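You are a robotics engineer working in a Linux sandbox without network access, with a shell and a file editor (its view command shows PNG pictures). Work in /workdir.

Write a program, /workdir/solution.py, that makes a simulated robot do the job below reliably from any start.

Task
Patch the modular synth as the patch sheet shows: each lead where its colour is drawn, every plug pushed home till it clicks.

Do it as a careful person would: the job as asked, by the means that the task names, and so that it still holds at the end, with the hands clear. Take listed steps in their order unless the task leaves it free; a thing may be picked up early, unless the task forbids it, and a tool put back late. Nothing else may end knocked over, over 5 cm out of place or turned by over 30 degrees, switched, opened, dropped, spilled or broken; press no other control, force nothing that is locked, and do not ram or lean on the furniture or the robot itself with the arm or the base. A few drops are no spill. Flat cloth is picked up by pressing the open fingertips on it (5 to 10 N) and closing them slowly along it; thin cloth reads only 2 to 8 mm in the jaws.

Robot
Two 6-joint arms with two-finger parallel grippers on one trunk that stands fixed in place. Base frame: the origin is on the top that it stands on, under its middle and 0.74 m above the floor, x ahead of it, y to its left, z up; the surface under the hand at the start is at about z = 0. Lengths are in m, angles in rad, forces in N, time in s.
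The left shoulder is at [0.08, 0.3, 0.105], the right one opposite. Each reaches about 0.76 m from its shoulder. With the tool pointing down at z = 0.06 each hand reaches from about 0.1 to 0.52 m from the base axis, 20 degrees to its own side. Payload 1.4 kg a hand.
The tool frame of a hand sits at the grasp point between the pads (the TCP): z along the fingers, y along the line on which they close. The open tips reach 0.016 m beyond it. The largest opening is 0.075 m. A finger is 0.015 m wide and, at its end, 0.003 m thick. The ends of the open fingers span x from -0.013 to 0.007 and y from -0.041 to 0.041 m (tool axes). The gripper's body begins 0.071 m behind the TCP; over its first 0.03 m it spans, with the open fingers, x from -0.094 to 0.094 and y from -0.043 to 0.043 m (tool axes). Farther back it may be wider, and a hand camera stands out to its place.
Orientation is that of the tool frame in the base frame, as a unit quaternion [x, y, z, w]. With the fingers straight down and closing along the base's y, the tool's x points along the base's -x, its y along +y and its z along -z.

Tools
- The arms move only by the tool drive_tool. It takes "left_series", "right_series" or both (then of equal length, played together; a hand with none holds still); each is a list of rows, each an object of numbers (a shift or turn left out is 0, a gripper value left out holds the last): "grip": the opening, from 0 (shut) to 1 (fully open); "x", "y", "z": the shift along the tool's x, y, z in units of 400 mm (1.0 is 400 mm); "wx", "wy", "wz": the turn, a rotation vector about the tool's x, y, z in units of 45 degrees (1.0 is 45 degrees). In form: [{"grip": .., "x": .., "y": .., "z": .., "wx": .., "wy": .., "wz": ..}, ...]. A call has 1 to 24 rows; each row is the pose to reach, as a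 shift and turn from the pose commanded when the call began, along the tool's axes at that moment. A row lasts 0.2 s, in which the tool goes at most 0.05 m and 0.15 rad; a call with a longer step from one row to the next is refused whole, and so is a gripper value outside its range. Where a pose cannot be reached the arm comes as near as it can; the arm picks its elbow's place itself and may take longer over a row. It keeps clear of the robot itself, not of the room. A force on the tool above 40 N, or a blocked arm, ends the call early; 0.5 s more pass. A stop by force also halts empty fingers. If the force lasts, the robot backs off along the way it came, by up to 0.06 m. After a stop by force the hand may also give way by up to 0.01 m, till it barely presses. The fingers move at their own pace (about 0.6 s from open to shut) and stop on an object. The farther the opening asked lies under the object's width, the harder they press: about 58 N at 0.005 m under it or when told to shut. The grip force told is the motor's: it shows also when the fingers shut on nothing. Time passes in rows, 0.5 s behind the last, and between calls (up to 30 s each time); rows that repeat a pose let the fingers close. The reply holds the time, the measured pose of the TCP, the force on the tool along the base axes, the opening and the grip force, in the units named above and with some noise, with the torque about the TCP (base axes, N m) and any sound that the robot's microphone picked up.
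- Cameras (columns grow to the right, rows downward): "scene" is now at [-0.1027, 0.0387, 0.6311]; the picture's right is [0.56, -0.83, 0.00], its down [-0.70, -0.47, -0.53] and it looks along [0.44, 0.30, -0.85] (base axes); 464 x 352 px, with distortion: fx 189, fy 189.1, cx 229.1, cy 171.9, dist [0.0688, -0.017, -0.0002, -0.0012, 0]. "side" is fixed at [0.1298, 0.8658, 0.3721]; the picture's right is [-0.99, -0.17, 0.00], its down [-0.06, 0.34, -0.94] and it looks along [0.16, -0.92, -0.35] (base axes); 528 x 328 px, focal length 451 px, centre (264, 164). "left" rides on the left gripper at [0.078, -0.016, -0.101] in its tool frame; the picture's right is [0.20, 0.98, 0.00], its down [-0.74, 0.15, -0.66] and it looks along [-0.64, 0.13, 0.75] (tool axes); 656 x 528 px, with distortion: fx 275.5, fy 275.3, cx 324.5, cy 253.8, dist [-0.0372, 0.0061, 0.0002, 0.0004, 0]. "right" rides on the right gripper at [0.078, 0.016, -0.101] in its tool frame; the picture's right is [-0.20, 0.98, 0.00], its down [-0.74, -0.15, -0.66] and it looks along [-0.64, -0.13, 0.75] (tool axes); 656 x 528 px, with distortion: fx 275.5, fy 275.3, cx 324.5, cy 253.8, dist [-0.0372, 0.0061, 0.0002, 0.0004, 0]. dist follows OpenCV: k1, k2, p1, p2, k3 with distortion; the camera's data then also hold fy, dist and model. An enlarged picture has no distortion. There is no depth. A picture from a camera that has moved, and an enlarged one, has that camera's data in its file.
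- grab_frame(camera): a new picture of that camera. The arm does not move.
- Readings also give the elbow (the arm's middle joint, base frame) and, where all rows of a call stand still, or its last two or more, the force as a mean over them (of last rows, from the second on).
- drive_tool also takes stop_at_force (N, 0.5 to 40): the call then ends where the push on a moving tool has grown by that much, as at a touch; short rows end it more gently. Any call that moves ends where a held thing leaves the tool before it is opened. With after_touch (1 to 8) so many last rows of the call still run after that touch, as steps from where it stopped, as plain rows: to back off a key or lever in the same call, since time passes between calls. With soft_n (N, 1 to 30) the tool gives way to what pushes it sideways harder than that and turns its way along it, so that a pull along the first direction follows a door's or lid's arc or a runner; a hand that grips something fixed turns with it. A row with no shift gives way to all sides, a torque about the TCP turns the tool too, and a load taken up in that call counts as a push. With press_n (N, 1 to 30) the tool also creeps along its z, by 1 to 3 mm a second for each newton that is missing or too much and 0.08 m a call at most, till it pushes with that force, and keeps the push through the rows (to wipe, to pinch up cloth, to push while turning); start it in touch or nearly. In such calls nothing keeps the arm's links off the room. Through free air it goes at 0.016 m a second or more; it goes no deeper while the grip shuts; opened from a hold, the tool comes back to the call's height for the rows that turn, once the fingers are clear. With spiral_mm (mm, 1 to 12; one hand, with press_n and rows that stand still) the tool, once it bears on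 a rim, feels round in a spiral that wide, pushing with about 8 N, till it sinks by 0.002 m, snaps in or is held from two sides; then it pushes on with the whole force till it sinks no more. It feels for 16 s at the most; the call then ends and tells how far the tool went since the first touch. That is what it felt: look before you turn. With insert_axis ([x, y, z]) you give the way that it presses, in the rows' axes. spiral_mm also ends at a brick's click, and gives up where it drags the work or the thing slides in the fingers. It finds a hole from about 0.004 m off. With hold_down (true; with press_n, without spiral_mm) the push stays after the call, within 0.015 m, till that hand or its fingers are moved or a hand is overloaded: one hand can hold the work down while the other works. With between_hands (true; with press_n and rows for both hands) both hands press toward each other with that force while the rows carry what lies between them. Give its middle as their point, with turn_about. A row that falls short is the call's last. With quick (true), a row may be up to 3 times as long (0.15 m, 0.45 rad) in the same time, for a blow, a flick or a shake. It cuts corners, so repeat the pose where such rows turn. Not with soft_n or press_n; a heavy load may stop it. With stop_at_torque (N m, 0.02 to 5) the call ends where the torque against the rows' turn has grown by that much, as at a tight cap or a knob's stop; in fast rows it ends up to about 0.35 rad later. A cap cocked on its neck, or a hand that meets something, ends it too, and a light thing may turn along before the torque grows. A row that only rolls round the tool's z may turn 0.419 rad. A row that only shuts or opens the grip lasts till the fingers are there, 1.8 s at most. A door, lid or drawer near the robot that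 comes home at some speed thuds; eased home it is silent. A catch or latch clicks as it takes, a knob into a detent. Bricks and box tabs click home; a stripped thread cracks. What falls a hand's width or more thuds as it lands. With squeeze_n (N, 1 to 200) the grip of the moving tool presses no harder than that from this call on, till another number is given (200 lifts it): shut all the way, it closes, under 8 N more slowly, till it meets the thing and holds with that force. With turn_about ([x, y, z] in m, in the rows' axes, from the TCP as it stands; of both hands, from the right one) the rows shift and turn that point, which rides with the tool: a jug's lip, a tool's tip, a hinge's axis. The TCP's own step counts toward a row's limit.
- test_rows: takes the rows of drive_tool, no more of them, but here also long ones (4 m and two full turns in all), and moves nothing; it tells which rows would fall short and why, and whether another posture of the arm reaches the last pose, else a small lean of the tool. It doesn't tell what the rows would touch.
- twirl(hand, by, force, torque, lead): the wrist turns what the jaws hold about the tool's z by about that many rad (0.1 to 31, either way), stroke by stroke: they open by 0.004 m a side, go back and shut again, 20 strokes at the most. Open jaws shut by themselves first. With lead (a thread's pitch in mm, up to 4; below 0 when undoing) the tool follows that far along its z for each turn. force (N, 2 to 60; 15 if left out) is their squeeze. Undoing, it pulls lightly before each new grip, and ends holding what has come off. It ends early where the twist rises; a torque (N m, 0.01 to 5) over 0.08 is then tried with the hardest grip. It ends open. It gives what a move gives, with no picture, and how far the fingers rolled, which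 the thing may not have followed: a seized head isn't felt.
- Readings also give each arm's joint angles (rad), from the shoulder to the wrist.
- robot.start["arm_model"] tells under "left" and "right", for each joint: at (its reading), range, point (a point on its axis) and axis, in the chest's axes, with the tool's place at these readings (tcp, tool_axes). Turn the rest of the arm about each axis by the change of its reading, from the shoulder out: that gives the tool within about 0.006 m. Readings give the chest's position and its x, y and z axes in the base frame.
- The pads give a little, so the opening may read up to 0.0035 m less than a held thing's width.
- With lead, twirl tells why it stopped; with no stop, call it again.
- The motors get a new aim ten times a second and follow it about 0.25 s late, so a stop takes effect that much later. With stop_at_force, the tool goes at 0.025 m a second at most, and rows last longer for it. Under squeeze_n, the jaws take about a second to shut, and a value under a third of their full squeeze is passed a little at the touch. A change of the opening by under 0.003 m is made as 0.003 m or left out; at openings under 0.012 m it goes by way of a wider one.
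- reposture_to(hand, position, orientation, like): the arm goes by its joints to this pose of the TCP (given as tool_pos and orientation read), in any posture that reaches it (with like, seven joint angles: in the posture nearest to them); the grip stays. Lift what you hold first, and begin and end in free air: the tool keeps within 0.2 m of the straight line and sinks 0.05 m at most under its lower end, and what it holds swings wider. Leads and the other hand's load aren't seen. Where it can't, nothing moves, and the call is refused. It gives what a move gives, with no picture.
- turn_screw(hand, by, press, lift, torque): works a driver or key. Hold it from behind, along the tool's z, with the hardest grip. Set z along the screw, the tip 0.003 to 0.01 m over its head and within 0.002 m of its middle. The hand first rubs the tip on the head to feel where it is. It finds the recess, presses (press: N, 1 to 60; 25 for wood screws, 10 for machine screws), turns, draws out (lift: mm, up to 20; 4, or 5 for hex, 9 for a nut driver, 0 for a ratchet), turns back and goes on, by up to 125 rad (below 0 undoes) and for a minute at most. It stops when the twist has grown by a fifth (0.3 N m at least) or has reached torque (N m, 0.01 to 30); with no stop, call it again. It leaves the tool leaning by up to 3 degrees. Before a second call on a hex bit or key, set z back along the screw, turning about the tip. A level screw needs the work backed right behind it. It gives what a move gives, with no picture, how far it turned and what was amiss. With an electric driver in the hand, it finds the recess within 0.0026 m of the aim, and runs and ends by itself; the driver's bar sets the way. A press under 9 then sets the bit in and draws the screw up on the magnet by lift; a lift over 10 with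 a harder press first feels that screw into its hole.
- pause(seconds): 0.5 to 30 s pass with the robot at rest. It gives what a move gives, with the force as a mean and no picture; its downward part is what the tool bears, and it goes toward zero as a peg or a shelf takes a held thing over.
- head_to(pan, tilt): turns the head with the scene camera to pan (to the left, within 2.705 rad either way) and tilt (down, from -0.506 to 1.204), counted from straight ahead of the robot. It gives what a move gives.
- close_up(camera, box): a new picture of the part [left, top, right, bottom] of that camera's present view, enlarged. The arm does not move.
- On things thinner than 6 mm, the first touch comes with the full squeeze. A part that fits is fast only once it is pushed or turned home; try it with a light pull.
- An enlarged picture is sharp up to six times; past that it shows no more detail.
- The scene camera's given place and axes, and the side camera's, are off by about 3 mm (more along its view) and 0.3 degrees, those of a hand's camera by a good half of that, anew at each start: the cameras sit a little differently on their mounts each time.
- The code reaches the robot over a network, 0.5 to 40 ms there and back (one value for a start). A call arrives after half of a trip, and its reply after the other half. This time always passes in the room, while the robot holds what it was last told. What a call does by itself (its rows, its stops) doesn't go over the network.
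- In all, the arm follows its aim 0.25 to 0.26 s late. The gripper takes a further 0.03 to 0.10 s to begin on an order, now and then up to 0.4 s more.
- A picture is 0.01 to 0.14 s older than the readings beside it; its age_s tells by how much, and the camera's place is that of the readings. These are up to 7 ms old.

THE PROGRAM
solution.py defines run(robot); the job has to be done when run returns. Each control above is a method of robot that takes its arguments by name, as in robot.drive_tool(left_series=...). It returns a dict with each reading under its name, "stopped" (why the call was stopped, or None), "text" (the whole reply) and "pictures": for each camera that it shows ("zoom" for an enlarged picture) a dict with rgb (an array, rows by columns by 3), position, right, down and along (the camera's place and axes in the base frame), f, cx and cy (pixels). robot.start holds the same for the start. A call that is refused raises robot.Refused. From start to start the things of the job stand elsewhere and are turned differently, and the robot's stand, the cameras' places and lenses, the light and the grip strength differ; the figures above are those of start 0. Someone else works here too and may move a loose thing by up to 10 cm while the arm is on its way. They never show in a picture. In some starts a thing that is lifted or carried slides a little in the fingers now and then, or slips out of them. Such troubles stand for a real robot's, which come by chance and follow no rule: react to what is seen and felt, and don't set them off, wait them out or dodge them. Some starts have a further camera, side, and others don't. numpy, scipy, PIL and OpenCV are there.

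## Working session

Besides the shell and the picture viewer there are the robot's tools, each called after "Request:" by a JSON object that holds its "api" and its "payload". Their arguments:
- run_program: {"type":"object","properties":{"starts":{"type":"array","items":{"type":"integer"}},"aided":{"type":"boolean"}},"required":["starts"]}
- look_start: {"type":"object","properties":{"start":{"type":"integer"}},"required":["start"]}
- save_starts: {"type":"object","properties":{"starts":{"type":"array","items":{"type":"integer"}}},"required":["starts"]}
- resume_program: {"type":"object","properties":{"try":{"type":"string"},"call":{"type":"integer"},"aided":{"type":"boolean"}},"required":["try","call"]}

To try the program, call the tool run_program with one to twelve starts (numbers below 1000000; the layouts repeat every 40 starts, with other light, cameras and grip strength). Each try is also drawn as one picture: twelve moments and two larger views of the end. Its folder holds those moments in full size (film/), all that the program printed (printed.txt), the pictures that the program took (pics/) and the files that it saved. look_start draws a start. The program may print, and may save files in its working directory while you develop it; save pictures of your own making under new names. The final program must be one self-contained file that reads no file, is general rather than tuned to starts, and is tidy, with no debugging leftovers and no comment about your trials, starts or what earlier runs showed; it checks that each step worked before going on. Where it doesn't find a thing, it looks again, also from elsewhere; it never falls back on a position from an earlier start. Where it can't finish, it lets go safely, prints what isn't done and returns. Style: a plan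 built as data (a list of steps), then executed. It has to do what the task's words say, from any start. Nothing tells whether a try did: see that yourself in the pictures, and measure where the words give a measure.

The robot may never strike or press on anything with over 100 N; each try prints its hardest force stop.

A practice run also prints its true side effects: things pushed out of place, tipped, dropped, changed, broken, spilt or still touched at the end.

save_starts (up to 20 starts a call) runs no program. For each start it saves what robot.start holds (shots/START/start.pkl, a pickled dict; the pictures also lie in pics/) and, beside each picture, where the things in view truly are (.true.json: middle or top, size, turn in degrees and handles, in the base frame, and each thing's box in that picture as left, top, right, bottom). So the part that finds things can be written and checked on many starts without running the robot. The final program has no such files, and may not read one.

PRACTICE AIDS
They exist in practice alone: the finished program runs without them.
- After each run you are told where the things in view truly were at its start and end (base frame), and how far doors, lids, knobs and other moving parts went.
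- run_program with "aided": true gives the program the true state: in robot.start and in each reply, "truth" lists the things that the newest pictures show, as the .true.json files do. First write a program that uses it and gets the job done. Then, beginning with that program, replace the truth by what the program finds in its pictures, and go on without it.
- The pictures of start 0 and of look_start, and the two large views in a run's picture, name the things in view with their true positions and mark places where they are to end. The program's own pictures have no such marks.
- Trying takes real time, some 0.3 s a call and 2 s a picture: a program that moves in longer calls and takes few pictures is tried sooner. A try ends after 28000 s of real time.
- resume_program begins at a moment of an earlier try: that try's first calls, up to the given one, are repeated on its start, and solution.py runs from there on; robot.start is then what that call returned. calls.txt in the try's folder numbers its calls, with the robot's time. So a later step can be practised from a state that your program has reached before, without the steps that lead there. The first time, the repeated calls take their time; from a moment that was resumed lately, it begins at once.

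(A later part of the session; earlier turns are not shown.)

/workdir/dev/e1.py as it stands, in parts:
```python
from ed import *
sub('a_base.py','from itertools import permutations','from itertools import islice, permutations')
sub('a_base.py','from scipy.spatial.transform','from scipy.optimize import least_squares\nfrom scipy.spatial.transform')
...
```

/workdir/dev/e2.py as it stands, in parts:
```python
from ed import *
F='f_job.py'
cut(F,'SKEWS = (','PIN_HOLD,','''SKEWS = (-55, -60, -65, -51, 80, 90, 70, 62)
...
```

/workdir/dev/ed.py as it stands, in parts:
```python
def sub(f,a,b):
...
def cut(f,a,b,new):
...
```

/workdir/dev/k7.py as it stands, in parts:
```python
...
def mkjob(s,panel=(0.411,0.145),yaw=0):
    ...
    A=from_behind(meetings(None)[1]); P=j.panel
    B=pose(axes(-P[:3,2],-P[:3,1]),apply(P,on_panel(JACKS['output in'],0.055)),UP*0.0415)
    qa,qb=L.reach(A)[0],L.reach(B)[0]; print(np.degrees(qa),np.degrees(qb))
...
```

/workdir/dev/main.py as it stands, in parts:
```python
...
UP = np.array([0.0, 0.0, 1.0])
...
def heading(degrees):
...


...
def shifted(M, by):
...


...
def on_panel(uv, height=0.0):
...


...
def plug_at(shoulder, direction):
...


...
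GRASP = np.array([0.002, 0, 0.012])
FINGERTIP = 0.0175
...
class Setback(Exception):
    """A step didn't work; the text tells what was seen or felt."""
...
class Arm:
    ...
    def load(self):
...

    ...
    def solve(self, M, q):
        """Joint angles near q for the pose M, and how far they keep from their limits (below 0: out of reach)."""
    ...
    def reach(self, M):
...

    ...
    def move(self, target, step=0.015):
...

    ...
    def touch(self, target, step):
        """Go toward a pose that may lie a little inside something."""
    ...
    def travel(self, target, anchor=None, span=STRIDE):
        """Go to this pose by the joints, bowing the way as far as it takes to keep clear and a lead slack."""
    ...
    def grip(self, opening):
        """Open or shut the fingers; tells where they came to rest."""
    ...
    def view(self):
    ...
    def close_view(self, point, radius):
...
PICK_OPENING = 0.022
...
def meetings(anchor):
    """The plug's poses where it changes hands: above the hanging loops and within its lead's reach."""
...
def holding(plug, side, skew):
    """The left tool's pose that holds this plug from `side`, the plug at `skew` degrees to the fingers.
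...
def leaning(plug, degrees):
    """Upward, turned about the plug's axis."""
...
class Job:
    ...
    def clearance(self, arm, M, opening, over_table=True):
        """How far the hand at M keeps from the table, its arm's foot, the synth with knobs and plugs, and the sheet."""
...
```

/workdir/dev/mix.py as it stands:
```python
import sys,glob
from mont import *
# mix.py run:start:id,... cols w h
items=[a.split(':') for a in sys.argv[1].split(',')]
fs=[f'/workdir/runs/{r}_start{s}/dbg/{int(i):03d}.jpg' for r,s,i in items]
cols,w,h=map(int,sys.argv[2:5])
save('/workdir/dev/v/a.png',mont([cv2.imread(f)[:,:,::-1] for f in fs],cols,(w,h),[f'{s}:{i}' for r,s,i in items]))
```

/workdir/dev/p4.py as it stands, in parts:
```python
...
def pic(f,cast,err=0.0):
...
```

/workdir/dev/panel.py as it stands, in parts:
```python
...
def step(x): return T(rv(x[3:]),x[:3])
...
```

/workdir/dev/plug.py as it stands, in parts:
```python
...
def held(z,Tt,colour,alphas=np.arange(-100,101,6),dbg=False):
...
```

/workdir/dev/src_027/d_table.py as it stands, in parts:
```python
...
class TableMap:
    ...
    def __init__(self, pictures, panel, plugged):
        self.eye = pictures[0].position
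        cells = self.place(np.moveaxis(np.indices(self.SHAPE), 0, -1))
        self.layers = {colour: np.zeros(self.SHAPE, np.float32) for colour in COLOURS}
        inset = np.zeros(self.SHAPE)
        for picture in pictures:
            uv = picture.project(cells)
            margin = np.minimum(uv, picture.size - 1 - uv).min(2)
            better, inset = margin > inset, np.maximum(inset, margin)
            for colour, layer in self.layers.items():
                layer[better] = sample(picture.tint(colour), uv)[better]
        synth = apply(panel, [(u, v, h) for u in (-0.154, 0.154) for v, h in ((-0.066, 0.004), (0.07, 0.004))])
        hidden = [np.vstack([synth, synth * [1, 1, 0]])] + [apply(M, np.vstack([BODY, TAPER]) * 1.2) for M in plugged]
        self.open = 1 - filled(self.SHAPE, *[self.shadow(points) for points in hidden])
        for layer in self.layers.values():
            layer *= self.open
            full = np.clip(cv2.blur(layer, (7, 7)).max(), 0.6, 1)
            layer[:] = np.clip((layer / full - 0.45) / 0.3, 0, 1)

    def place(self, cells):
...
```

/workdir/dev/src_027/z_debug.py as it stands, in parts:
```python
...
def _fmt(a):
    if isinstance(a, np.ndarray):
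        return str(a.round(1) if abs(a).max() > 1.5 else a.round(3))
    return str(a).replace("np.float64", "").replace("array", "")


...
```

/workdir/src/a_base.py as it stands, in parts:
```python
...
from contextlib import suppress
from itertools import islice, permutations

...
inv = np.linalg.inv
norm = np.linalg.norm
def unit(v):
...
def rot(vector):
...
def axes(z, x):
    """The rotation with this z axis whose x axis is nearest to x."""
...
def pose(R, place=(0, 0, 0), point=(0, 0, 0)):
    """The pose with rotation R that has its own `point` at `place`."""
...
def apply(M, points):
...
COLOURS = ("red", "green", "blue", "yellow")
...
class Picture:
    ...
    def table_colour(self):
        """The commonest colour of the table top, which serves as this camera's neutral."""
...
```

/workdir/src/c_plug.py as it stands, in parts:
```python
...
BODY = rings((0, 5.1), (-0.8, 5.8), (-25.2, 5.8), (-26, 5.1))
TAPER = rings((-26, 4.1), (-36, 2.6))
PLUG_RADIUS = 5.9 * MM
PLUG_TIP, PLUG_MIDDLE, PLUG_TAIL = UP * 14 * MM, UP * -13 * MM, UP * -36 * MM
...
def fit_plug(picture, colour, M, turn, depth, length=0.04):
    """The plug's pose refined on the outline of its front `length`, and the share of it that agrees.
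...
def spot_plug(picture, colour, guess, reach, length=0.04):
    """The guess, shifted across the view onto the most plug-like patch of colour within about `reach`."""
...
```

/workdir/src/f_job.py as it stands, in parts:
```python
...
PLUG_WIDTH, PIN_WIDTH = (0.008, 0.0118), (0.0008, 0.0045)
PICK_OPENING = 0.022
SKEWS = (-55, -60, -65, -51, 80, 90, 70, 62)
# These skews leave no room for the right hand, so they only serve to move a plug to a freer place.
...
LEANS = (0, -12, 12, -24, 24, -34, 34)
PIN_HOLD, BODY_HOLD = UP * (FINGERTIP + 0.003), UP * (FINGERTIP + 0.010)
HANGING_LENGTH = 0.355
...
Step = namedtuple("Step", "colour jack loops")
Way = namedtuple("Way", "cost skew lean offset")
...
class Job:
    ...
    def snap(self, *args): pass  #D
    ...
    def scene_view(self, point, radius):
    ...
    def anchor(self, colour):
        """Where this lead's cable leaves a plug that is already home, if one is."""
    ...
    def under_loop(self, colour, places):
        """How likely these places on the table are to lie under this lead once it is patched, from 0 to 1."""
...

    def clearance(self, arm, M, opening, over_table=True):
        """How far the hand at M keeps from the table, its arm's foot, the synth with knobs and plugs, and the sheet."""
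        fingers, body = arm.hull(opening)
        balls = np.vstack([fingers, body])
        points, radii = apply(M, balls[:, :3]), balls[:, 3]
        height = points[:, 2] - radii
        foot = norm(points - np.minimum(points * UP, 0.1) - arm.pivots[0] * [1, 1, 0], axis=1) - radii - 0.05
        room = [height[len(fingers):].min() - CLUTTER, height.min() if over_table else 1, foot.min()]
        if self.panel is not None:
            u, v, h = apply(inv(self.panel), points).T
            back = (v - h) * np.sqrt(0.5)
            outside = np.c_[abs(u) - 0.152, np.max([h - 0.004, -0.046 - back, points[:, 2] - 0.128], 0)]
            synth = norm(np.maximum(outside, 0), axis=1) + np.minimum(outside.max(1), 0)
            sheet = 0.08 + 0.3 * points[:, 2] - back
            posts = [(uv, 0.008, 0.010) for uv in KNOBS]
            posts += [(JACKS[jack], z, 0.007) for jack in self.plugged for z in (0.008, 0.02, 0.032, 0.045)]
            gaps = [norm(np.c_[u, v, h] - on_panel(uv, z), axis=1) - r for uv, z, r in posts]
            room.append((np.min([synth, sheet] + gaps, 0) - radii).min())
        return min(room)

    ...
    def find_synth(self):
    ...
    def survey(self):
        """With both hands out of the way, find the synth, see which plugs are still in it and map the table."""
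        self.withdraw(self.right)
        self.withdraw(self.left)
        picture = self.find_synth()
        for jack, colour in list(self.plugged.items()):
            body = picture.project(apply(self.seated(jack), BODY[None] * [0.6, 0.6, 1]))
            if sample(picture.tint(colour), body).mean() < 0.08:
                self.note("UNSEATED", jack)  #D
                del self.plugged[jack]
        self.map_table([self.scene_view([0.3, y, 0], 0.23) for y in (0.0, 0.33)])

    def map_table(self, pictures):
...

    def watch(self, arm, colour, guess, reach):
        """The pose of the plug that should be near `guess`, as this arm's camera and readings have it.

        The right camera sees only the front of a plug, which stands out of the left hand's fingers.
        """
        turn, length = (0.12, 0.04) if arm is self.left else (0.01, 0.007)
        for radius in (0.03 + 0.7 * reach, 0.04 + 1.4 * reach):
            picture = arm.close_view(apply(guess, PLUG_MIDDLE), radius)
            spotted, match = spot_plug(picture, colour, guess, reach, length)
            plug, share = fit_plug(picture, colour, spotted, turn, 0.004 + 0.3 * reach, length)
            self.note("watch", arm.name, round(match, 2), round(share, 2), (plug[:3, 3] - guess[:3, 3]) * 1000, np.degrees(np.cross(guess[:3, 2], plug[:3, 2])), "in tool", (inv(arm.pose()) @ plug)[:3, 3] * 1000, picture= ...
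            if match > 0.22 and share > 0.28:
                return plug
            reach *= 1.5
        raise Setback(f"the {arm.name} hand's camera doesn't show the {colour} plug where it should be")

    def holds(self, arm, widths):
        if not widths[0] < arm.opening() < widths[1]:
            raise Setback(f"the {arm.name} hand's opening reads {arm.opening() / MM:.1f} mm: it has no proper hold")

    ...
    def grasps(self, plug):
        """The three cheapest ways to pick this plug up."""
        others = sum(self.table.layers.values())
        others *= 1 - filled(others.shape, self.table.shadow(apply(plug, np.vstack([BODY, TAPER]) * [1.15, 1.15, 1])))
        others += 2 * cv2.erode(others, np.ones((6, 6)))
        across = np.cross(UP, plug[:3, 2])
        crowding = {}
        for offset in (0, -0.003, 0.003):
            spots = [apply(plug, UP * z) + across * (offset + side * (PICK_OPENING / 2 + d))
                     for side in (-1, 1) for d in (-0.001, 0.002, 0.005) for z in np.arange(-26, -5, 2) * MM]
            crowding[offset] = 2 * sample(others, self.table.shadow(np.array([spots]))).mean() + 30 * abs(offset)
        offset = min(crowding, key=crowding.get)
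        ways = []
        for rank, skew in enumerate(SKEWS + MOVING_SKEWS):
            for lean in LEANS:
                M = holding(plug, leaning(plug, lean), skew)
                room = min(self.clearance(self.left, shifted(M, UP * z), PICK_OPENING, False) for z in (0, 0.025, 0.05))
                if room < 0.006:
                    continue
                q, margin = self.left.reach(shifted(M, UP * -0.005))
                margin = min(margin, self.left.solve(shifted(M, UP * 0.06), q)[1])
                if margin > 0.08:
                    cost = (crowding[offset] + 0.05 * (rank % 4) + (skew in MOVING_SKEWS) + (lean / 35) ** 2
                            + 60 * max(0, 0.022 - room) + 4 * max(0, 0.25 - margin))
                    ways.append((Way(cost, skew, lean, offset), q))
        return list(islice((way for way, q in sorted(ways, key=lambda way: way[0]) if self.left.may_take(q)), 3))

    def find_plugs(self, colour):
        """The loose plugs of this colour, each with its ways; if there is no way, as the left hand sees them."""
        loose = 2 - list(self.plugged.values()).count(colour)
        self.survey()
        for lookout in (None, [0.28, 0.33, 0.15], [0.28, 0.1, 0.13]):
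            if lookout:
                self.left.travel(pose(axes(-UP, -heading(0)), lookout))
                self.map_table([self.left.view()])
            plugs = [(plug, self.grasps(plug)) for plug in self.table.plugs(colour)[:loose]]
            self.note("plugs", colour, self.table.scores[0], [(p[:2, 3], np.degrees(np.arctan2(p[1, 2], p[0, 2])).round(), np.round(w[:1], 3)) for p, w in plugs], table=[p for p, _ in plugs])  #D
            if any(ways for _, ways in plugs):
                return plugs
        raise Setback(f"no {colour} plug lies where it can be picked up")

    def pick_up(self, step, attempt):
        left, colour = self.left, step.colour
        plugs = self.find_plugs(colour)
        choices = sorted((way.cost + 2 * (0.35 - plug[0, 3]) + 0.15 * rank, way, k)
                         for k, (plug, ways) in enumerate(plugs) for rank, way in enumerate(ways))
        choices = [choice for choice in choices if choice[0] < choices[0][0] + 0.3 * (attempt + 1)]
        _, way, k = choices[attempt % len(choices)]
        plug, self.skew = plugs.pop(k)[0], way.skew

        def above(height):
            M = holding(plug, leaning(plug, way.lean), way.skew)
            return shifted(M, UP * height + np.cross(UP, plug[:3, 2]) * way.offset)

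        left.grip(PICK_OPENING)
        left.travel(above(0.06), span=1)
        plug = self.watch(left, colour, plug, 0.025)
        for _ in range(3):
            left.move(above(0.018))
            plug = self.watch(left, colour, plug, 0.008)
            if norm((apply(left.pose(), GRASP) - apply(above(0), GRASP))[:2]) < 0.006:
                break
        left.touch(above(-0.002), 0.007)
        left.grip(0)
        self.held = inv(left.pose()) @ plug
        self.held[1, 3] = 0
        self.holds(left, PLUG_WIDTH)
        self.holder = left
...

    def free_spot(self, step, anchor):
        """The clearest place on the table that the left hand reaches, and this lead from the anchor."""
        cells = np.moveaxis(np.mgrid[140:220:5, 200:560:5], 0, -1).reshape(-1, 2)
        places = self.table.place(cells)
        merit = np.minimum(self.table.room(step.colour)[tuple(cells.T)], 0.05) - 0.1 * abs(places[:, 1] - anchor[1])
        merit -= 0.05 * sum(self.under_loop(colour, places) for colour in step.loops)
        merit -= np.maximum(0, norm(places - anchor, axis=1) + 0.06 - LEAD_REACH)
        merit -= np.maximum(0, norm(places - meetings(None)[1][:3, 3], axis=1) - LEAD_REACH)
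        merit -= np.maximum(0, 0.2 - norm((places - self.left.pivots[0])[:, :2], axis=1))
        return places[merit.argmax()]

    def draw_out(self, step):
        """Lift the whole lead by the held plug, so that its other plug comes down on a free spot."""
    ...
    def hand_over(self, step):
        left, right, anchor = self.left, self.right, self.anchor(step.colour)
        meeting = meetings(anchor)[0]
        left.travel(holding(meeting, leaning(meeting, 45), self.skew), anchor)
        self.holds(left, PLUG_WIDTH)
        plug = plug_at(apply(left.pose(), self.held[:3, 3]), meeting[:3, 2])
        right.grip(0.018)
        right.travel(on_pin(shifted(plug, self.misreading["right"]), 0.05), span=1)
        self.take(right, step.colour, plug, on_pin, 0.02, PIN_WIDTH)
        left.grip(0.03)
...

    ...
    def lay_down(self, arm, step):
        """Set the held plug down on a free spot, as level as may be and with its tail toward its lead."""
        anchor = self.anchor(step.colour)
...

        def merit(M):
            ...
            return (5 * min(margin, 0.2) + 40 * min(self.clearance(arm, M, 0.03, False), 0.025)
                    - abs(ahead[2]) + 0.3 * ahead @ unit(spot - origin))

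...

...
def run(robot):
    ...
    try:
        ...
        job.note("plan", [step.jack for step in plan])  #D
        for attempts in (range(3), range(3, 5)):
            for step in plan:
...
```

```bash
cd /workdir/dev; cat > m3.py <<'E'
from k7 import *
j=mkjob(1,(0.43,0.13)); L=j.left
j.plugged={'filter out':'g','filter cutoff':'b','filter in':'r'}
def best(plug,skews,slant):
    b=(9,0)
    for skew in skews:
        for lean in (0,-12,12,-24,24):
            if (lean/35)**2>=b[0]: continue
            M=holding(plug,leaning(plug,lean),skew)
            Ms=[shifted(M,UP*z-heading(0)*slant*max(0,z-0.018)) for z in (0,0.018,0.06)]
            room=min(j.clearance(L,m,PICK_OPENING,False) for m in Ms)
            if room<0.006: continue
            q,mg=L.reach(M); mg=min(mg,L.solve(Ms[2],q)[1])
            if mg>0.08: b=min(b,((lean/35)**2+60*max(0,0.022-room)+4*max(0,0.25-mg),skew))
    return b
print('heading      ',*['%3d'%a for a in range(0,360,20)])
for y in (0.02,0.13,0.26):
  for x in (0.19,0.23,0.27,0.31,0.35):
    o=[]
    for a in range(0,360,20):
        P=plug_at(np.array([x,y,0.006])+heading(a)*0.013,heading(a)); sl=0.9*(x>0.29)
        c=best(P,(-55,-65,80,90,62),sl)[0]
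        if c<0.9: o.append('  .'); continue
        c2=best(P,(-78,),sl)[0]; c3=best(P,(105,),sl)[0]; c4=best(P,(124,-105,-118),sl)[0]
        o.append('%s%s%s'%('r' if c<9 else ' ','n' if c2<0.9 else ' ','p' if c3<0.9 else 'm' if c4<9 else 'X' if min(c,c2,c3)==9 else ' '))
    print('y',y,'x',x,*o)
E
time python3 m3.py
```

```text
heading         0  20  40  60  80 100 120 140 160 180 200 220 240 260 280 300 320 340
y 0.02 x 0.19   .   .   .   .   .   .   .   .   .   .   .   .   .   .   .   .   .   .
y 0.02 x 0.23   .   .   .   .   .   .   .   .   .   .   .   .   .   .   .   .   .   .
y 0.02 x 0.27   .   .   .   .   .   .   .   .   .   .   .   .   .   .   .   .   .   .
y 0.02 x 0.31   .   .   .   .   .   .   .   .   .   .   .   .   .   .   .   .   .   .
y 0.02 x 0.35   .   .   .   .   .   .   p   m   m   m   m   m   m   .   .   .   .   .
y 0.13 x 0.19   .   .   .   .   .   .   .   .   .   .   .   .   .   .   .   .   .   .
y 0.13 x 0.23   .   .   .   .   .   .   .   .   .   .   .   .   .   .   .   .   .   .
y 0.13 x 0.27   .   .   .   .   .   .   .   . r p   p r p   .   .   .   .   .   .   .
y 0.13 x 0.31   .   .   .   .   .   .   . r p   m   m   m r p   .   .   .   .   .   .
y 0.13 x 0.35   X   X   X   X   X   X   X   X   X   X   X   X   X   X   X   X   X   X
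y 0.26 x 0.19   .   .   .   .   .   .   .   .   .   .   .   .   .   .   .   .   m   m
y 0.26 x 0.23   .   .   .   .   .   .   .   .   .   .   .   .   .   .   .   .   .   m
y 0.26 x 0.27   .   .   .   .   .   .   .   .   .   .   .   .   .   .   .   .   .   .
y 0.26 x 0.31   .   .   .   .   .   .   .   .   .   .   .   .   .   .   .   .   .   .
y 0.26 x 0.35   .   .   .   .   .   .   p   m   m   m   m   m r p   .   .   .   .   .
real	0m11.048s
user	0m11.184s
sys	0m0.040s
```

```bash
cd /workdir/dev; grep "panel at" ../runs/029_start7/trace.txt | tail -1; cat > m4.py <<'E'
from k7 import *
j=mkjob(7,(0.425,0.096),3); L=j.left
j.plugged={'filter out':'g','filter cutoff':'b','output in':'r'}
plug=plug_at([.267,.037,.006],heading(-168))
for skew in (-55,-65,-78,70,80,90,100,112):
    o=[]
    for lean in (-24,0,24):
        M=holding(plug,leaning(plug,lean),skew); q,mg=L.reach(M)
        o.append((round(min(j.clearance(L,shifted(M,UP*z),PICK_OPENING,False) for z in (0,.025,.05)),3),round(mg,2),np.degrees(q[3:]).round().tolist()))
    print(skew,str(o).replace('np.float64',''))
E
python3 m4.py; python3 mix.py 029:41:76,029:41:78,029:8:13,029:8:15 4 320 258
```

```text
[863] 849.9 <155> panel at [0.428 0.096 0.075] 3.7
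-55 [((-0.029), (-0.3), [105.0, 72.0, -121.0]), ((-0.028), (-0.26), [81.0, 63.0, -133.0]), ((-0.034), (-0.51), [62.0, 50.0, -147.0])]
-65 [((-0.008), (-0.17), [98.0, 79.0, -116.0]), ((-0.016), (-0.14), [72.0, 69.0, -126.0]), ((-0.011), (-0.33), [49.0, 56.0, -137.0])]
-78 [((0.019), (-0.01), [89.0, 88.0, -111.0]), ((-0.018), (-0.01), [61.0, 79.0, -118.0]), ((0.01), (-0.12), [34.0, 67.0, -125.0])]
70 [((-0.017), (-0.15), [97.0, 87.0, 57.0]), ((-0.01), (0.31), [70.0, 75.0, 47.0]), ((-0.019), (0.71), [47.0, 59.0, 38.0])]
80 [((-0.006), (-0.05), [91.0, 94.0, 60.0]), ((-0.007), (0.44), [63.0, 82.0, 51.0]), ((-0.016), (0.89), [37.0, 66.0, 44.0])]
90 [((-0.013), (0.05), [85.0, 101.0, 63.0]), ((-0.005), (0.56), [56.0, 90.0, 55.0]), ((-0.006), (0.9), [28.0, 74.0, 50.0])]
100 [((-0.004), (0.14), [80.0, 109.0, 66.0]), ((0.009), (0.66), [50.0, 99.0, 59.0]), ((0.008), (0.78), [21.0, 84.0, 56.0])]
112 [((0.009), (0.24), [74.0, 119.0, 69.0]), ((0.03), (0.78), [44.0, 110.0, 64.0]), ((0.022), (0.66), [13.0, 97.0, 61.0])]
```

View /workdir/dev/v/a.png

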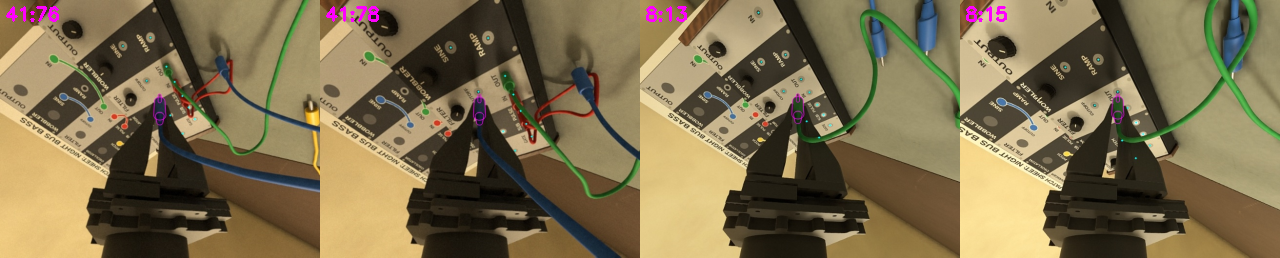

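```bash
cd /workdir/dev; cp -r ../src src_029; cat > m5.py <<'E'
from k7 import *
j=mkjob(1,(0.43,0.16)); L,Rr=j.left,j.right
def mg(arm,M): return int(np.degrees(arm.reach(M)[1]).round())
for y in (0.2,0.35):
  P,Q=meetings(np.array([0.4,y,0.1]))
  for lean in (45,38,30,22):
    print(y,lean,[min(mg(L,M),mg(L,shifted(M,M[:3,2]*-0.05+UP*0.015))) for M in [holding(P,leaning(P,lean),sk) for sk in (-51,-55,-65,70,80,90,100,108)]])
E
python3 m5.py
```

```text
0.2 45 [17, 23, 34, 33, 27, 19, 6, -5]
0.2 38 [18, 23, 28, 28, 27, 19, 7, -3]
0.2 30 [14, 16, 18, 18, 18, 15, 9, -1]
0.2 22 [4, 6, 8, 8, 8, 5, 0, -5]
0.35 45 [15, 22, 33, 31, 27, 16, 1, -14]
0.35 38 [15, 21, 25, 23, 24, 17, 2, -10]
0.35 30 [10, 13, 16, 15, 15, 12, 5, -6]
0.35 22 [2, 4, 7, 6, 6, 4, -2, -8]
```

```bash
cd /workdir/dev; cat > e3.py <<'E'
from ed import *
F='f_job.py'
cut(F,'SKEWS = (-55','PIN_HOLD,','''# The angles between plug and fingers at which a plug may be picked up, each with its cost.
SKEWS = {-55: 0, -60: 0.05, -65: 0.1, -51: 0.15, 80: 0.05, 90: 0.1, 70: 0.1, 100: 0.3, 108: 0.5,
         118: 1.1, 128: 1.1, -105: 1.1, -118: 1.1}
# Beyond this skew the right hand can't take the plug, which is then only moved to a freer place.
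HANDY_SKEWS = (-70, 110)
LEANS = (0, -12, 12, -24, 24)
''')
cut(F,'        ways = []\n        for rank, skew','        return list(islice','''        ways = []
        for skew, lean in product(SKEWS, LEANS):
            M = holding(plug, leaning(plug, lean), skew)
            room = min(self.clearance(self.left, self.raised(M, z), PICK_OPENING, False) for z in (0, 0.02, 0.06))
            if room > 0.005:
                q, margin = self.left.reach(self.raised(M, -0.005))
                margin = min(margin, self.left.solve(self.raised(M, 0.06), q)[1])
                cost = (crowding[offset] + SKEWS[skew] + (lean / 35) ** 2
                        + 60 * max(0, 0.02 - room) + 4 * max(0, 0.25 - margin))
                if margin > 0.08 and cost < 2.3:
                    ways.append((Way(cost, skew, lean, offset), q))
''')
sub('a_base.py','islice, permutations','islice, permutations, product')
sub(F,'    def clearance(self','''    def off_synth(self, place):
        """The level direction that leads from the synth's foot to this place, and the distance."""
        u, v, h = apply(inv(self.panel), place)
        gap = np.array([u, (v - h) * np.sqrt(0.5)])
        gap -= np.clip(gap, [-0.152, -0.046], [0.152, 0.085]) + [0, 1e-4]
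        return unit(self.panel[:3, 0] * gap[0] + np.cross(UP, self.panel[:3, 0]) * gap[1]), norm(gap)

    def raised(self, M, height):
        """The pose M lifted off the table; next to the synth it backs away as it rises."""
        away, distance = self.off_synth(M[:3, 3])
        return shifted(M, UP * height + away * max(0, height - 0.02) * np.clip((0.11 - distance) / 0.04, 0, 1))

    def clearance(self''')
sub(F,'[self.scene_view([0.3, y, 0], 0.23) for y in (0.0, 0.33)]','[self.scene_view([x, y, 0], 0.23) for x, y in ((0.3, 0), (0.3, 0.33), (0.16, 0.13))]')
cut(F,'    def watch(','    def holds','''    def watch(self, arm, colour, guess, reach):
        """The pose of the plug that should be near `guess`, as this arm's camera and readings have it."""
        for radius in (0.03 + 0.7 * reach, 0.04 + 1.4 * reach):
            picture = arm.close_view(apply(guess, PLUG_MIDDLE), radius)
            depth = 0.004 + 0.3 * reach
            if arm is self.left:
                spotted, match = spot_plug(picture, colour, guess, reach)
                plug, share = fit_plug(picture, colour, spotted, 0.12, depth)
            else:
                spotted, match = spot_plug(picture, colour, guess, reach, 0.007)
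                pivots = range(-42, 43, 7) if reach > 0.02 else (-5, 0, 5)
                plug, share = fit_front(picture, colour, spotted, self.left.pose()[:3, 1], pivots, depth)
            self.note("watch", arm.name, round(match, 2), round(share, 2), (plug[:3, 3] - guess[:3, 3]) * 1000, np.degrees(np.cross(guess[:3, 2], plug[:3, 2])).round(), "in tool", (inv(arm.pose()) @ plug)[:3, 3] * 1000, picture=picture, plug=plug)  #D
            if match > 0.22 and share > 0.28:
                return plug
            reach *= 1.5
        raise Setback(f"the {arm.name} hand's camera doesn't show the {colour} plug where it should be")

''')
s=open('/workdir/src/c_plug.py').read().rstrip('\n')
open('/workdir/src/c_plug.py','w').write(s+'''


def fit_front(picture, colour, guess, axis, pivots, depth):
    """Like fit_plug, where only the front stands out of fingers in which it may have pivoted about this axis."""
    fits = []
    for degrees in pivots:
        turned = pose(rot(axis * np.radians(degrees)) @ guess[:3, :3], guess[:3, 3])
        plug, share = fit_plug(picture, colour, spot_plug(picture, colour, turned, 0.008, 0.007)[0], 0.01, depth, 0.012)
        fits.append((plug, share - 0.002 * abs(degrees)))
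    return max(fits, key=lambda fit: fit[1])


''')
cut(F,'    def find_plugs','    def free_spot','''    def find_plugs(self, colour):
        """The loose plugs of this colour with their ways; if the head sees none, as the left hand sees them."""
        loose = 2 - list(self.plugged.values()).count(colour)
        self.survey()
        for lookout in (None, [0.28, 0.33, 0.15], [0.28, 0.1, 0.13], [0.2, 0.12, 0.15]):
            if lookout:
                self.left.travel(pose(axes(-UP, -heading(0)), lookout))
                self.map_table([self.left.view()])
            plugs = [(plug, self.grasps(plug)) for plug in self.table.plugs(colour)[:loose]]
            self.note("plugs", colour, self.table.scores[0], [(p[:2, 3], np.degrees(np.arctan2(p[1, 2], p[0, 2])).round(), np.round(w[:1], 3)) for p, w in plugs], table=[p for p, _ in plugs])  #D
            if plugs:
                return plugs
        raise Setback(f"no loose {colour} plug is in sight")

    def rake(self, step, plug):
        """Drag a plug that can't be gripped toward open table with the shut fingertips."""
        left, middle = self.left, apply(plug, PLUG_MIDDLE)
        away, distance = self.off_synth(middle)
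        if distance > 0.09:
            away = unit(self.free_spot(step, middle) - middle + 1e-4 * heading(0))
        beyond = -away * np.clip(distance - 0.004, 0.003, 0.022) - UP * PLUG_RADIUS

        def behind(R, height):
            return self.raised(pose(R, apply(plug, PLUG_MIDDLE) + beyond, UP * FINGERTIP), height)

        def merit(R):
            poses = [behind(R, 0.06), behind(R, 0), shifted(behind(R, 0), away * 0.07)]
            return (5 * min(0.2, *(left.reach(M)[1] for M in poses)) + 30 * self.clearance(left, poses[1], 0, False)
                    - 0.3 * abs(R[:, 0] @ away))

        R = max((axes(-UP - away * slant, rot(UP * np.radians(turn)) @ away)
                 for slant in (0.3, 0.55, 0.8) for turn in (-120, -90, -60, 60, 90, 120)), key=merit)
        self.note("rake", away, distance, R[:, 2], R[:, 0], merit(R))  #D
        left.grip(0)
        left.travel(behind(R, 0.06), span=0.1)
        with suppress(Setback):
            plug = self.watch(left, step.colour, plug, 0.025)
            left.move(behind(R, 0.025))
            plug = self.watch(left, step.colour, plug, 0.008)
        left.touch(behind(R, -0.002), 0.007)
        self.snap()  #D
        left.touch(shifted(behind(R, -0.002), away * 0.07), 0.01)
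        self.snap()  #D
        left.touch(shifted(left.pose(), UP * 0.06), 0.015)

    def pick_up(self, step, attempt):
        left, colour = self.left, step.colour
        plugs = self.find_plugs(colour)
        choices = sorted((way.cost + 4 * (0.35 - plug[0, 3]) + 0.15 * rank, way, k)
                         for k, (plug, ways) in enumerate(plugs) for rank, way in enumerate(ways))
        if not choices:
            self.rake(step, plugs[0][0])
            raise Setback("the plug lay where it can't be gripped and has been raked out first")
        choices = [choice for choice in choices if choice[0] < choices[0][0] + 0.5]
        _, way, k = choices[attempt % len(choices)]
        plug, self.skew = plugs.pop(k)[0], way.skew

        def above(height):
            M = holding(plug, leaning(plug, way.lean), way.skew)
            return self.raised(shifted(M, np.cross(UP, plug[:3, 2]) * way.offset), height)

        left.grip(PICK_OPENING)
        left.travel(above(0.06), span=1)
        plug = self.watch(left, colour, plug, 0.025)
        for _ in range(3):
            left.move(above(0.018))
            plug = self.watch(left, colour, plug, 0.008)
            if norm((apply(left.pose(), GRASP) - apply(above(0), GRASP))[:2]) < 0.006:
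                break
        left.touch(above(-0.002), 0.007)
        left.grip(0)
        self.held = inv(left.pose()) @ plug
        self.held[1, 3] = 0
        self.holds(left, PLUG_WIDTH)
        self.holder = left
        left.move(self.raised(left.pose(), 0.06))
        self.holds(left, PLUG_WIDTH)
        if not HANDY_SKEWS[0] < way.skew < HANDY_SKEWS[1]:
            raise Setback("the plug lay awkwardly and goes to a freer place first")
        stays_handy = any(ways and ways[0].cost + sum(self.under_loop(c, other[:3, 3]) for c in step.loops) < 0.8
                          for other, ways in plugs)
        if self.anchor(colour) is None and not stays_handy:
            self.draw_out(step)

''')
sub(F,'''        merit -= np.maximum(0, 0.2 - norm(''','''        merit -= 0.7 * np.maximum(0, places[:, 0] - (self.panel[0, 3] - 0.19))
        merit -= np.maximum(0, 0.2 - norm(''')
sub(F,'left.travel(holding(meeting, leaning(meeting, 45), self.skew), anchor)','left.travel(holding(meeting, leaning(meeting, 45), min(self.skew, 92)), anchor)')
sub(F,'plug = plug_at(apply(left.pose(), self.held[:3, 3]), meeting[:3, 2])','plug = left.pose() @ plug_at(self.held[:3, 3], rot([0, np.radians(self.skew), 0]) @ UP)')
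sub(F,'- abs(ahead[2]) + 0.3 * ahead @ unit(spot - origin))','- abs(ahead[2]) - 0.4 * ahead[0] ** 2 + 0.3 * ahead @ unit(spot - origin))')
sub(F,'as level as may be and with its tail toward its lead.','level, side-on to the robot and with its tail toward its lead.')
sub(F,'for attempts in (range(3), range(3, 5)):','for attempts in (range(4), range(4, 7), range(7, 9)):')
cut('d_table.py','        synth = apply(panel','        self.open =','''        face, *cheeks = [apply(panel, on_panel([(u, v) for u in ends for v in (-66, 70)], 0.004))
                         for ends in ((-154, 154), (-154, -138), (138, 154))]
        hidden = [face] + [np.vstack([cheek, cheek * [1, 1, 0]]) for cheek in cheeks]
        hidden += [apply(M, np.vstack([BODY, TAPER]) * 1.2) for M in plugged]
''')
E
python3 e3.py; python3 build.py dev; cat > t5.py <<'E'
from p4 import *
# offline: redo a survey from a run's pictures;  t5.py run start dbg_id_of_table colour jacks...
run,s,col=sys.argv[1],int(sys.argv[2]),sys.argv[4]; r=f'/workdir/runs/{run}_start{s}/'
j=mkjob(s%40); j.cast=pic(r+'pics/000_scene.png',1.0).table_colour(); j.left.may_take=lambda q:True
zs=sorted(glob.glob(r+'pics/*_zoom.png'),key=lambda f:int(f.split('/')[-1].split('_')[0]))
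ref=cv2.imread(r+f'dbg/{int(sys.argv[3]):03d}.jpg').astype(float)
k=min((i for i,f in enumerate(zs) if json.load(open(f[:-4]+'.json'))['position'][2]>0.45),key=lambda i:abs(cv2.imread(zs[i])-ref).mean())
P=[pic(f,j.cast) for f in zs[k:k+3]]; j.panel=None; j.scene_view=lambda *a:P[0]; j.find_synth(); j.plugged={a:'x' for a in sys.argv[5:]}
j.map_table(P[1:])
for c in COLOURS:
    pl=j.table.plugs(c); print(c,j.table.scores[0],[(p[:2,3],round(np.degrees(np.arctan2(p[1,2],p[0,2]))),[tuple(np.round(w,2).tolist()) for w in j.grasps(p)[:1]]) for p in pl if c==col])
class Stop(Exception): pass
def note(*a,**k): print(*a); raise Stop
j.note=note
try: j.rake(Step(col,'',()),j.table.plugs(col)[0])
except Stop: pass
E
python3 t5.py 029 8 58 green "filter out" "filter cutoff" "wobbler sine"; python3 t5.py 029 41 84 blue "filter out" "filter cutoff" "filter in" "oscillator pulse";  python3 t5.py 029 41 88 blue "filter out" "filter cutoff" "filter in" "oscillator pulse"; python3 t5.py 029 7 78 blue "filter out" "filter cutoff" "output in"
```

```text
red [0.86, 0.85] []
green [0.63] [(array([0.399, 0.229]), 54, [])]
blue [] []
yellow [0.93, 0.92] []
rake [-1.    0.03  0.  ] 0.013320024762540392 [ 0.624 -0.019 -0.781] [-0.03 -1.   -0.  ] 1.0466486185631911
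red [] []
green [0.85] []
blue [0.66, 0.53] [(array([0.342, 0.168]), -102, []), (array([0.394, 0.161]), -6, [])]
yellow [0.9, 0.89, 0.53] []
rake [-0.998  0.061  0.   ] 0.03847819670279179 [ 0.624 -0.038 -0.781] [ 0.061  0.998 -0.   ] 1.1301790873040656
red [] []
green [0.87] []
blue [0.63] [(array([0.37 , 0.187]), 18, [])]
yellow [0.91, 0.89, 0.52] []
rake [-0.998  0.061  0.   ] 0.02565347635424367 [ 0.624 -0.038 -0.781] [ 0.061  0.998 -0.   ] 0.7725565756952292
red [0.57, 0.55] []
green [0.76] []
blue [0.9] [(array([0.267, 0.037]), -168, [(0.5, 108.0, 0.0, 0.0)])]
yellow [0.92, 0.92, 0.52] []
rake [-1.  0.  0.] 0.10568325936073183 [ 0.287 -0.    -0.958] [-0.  1. -0.] 2.021092142995485
```

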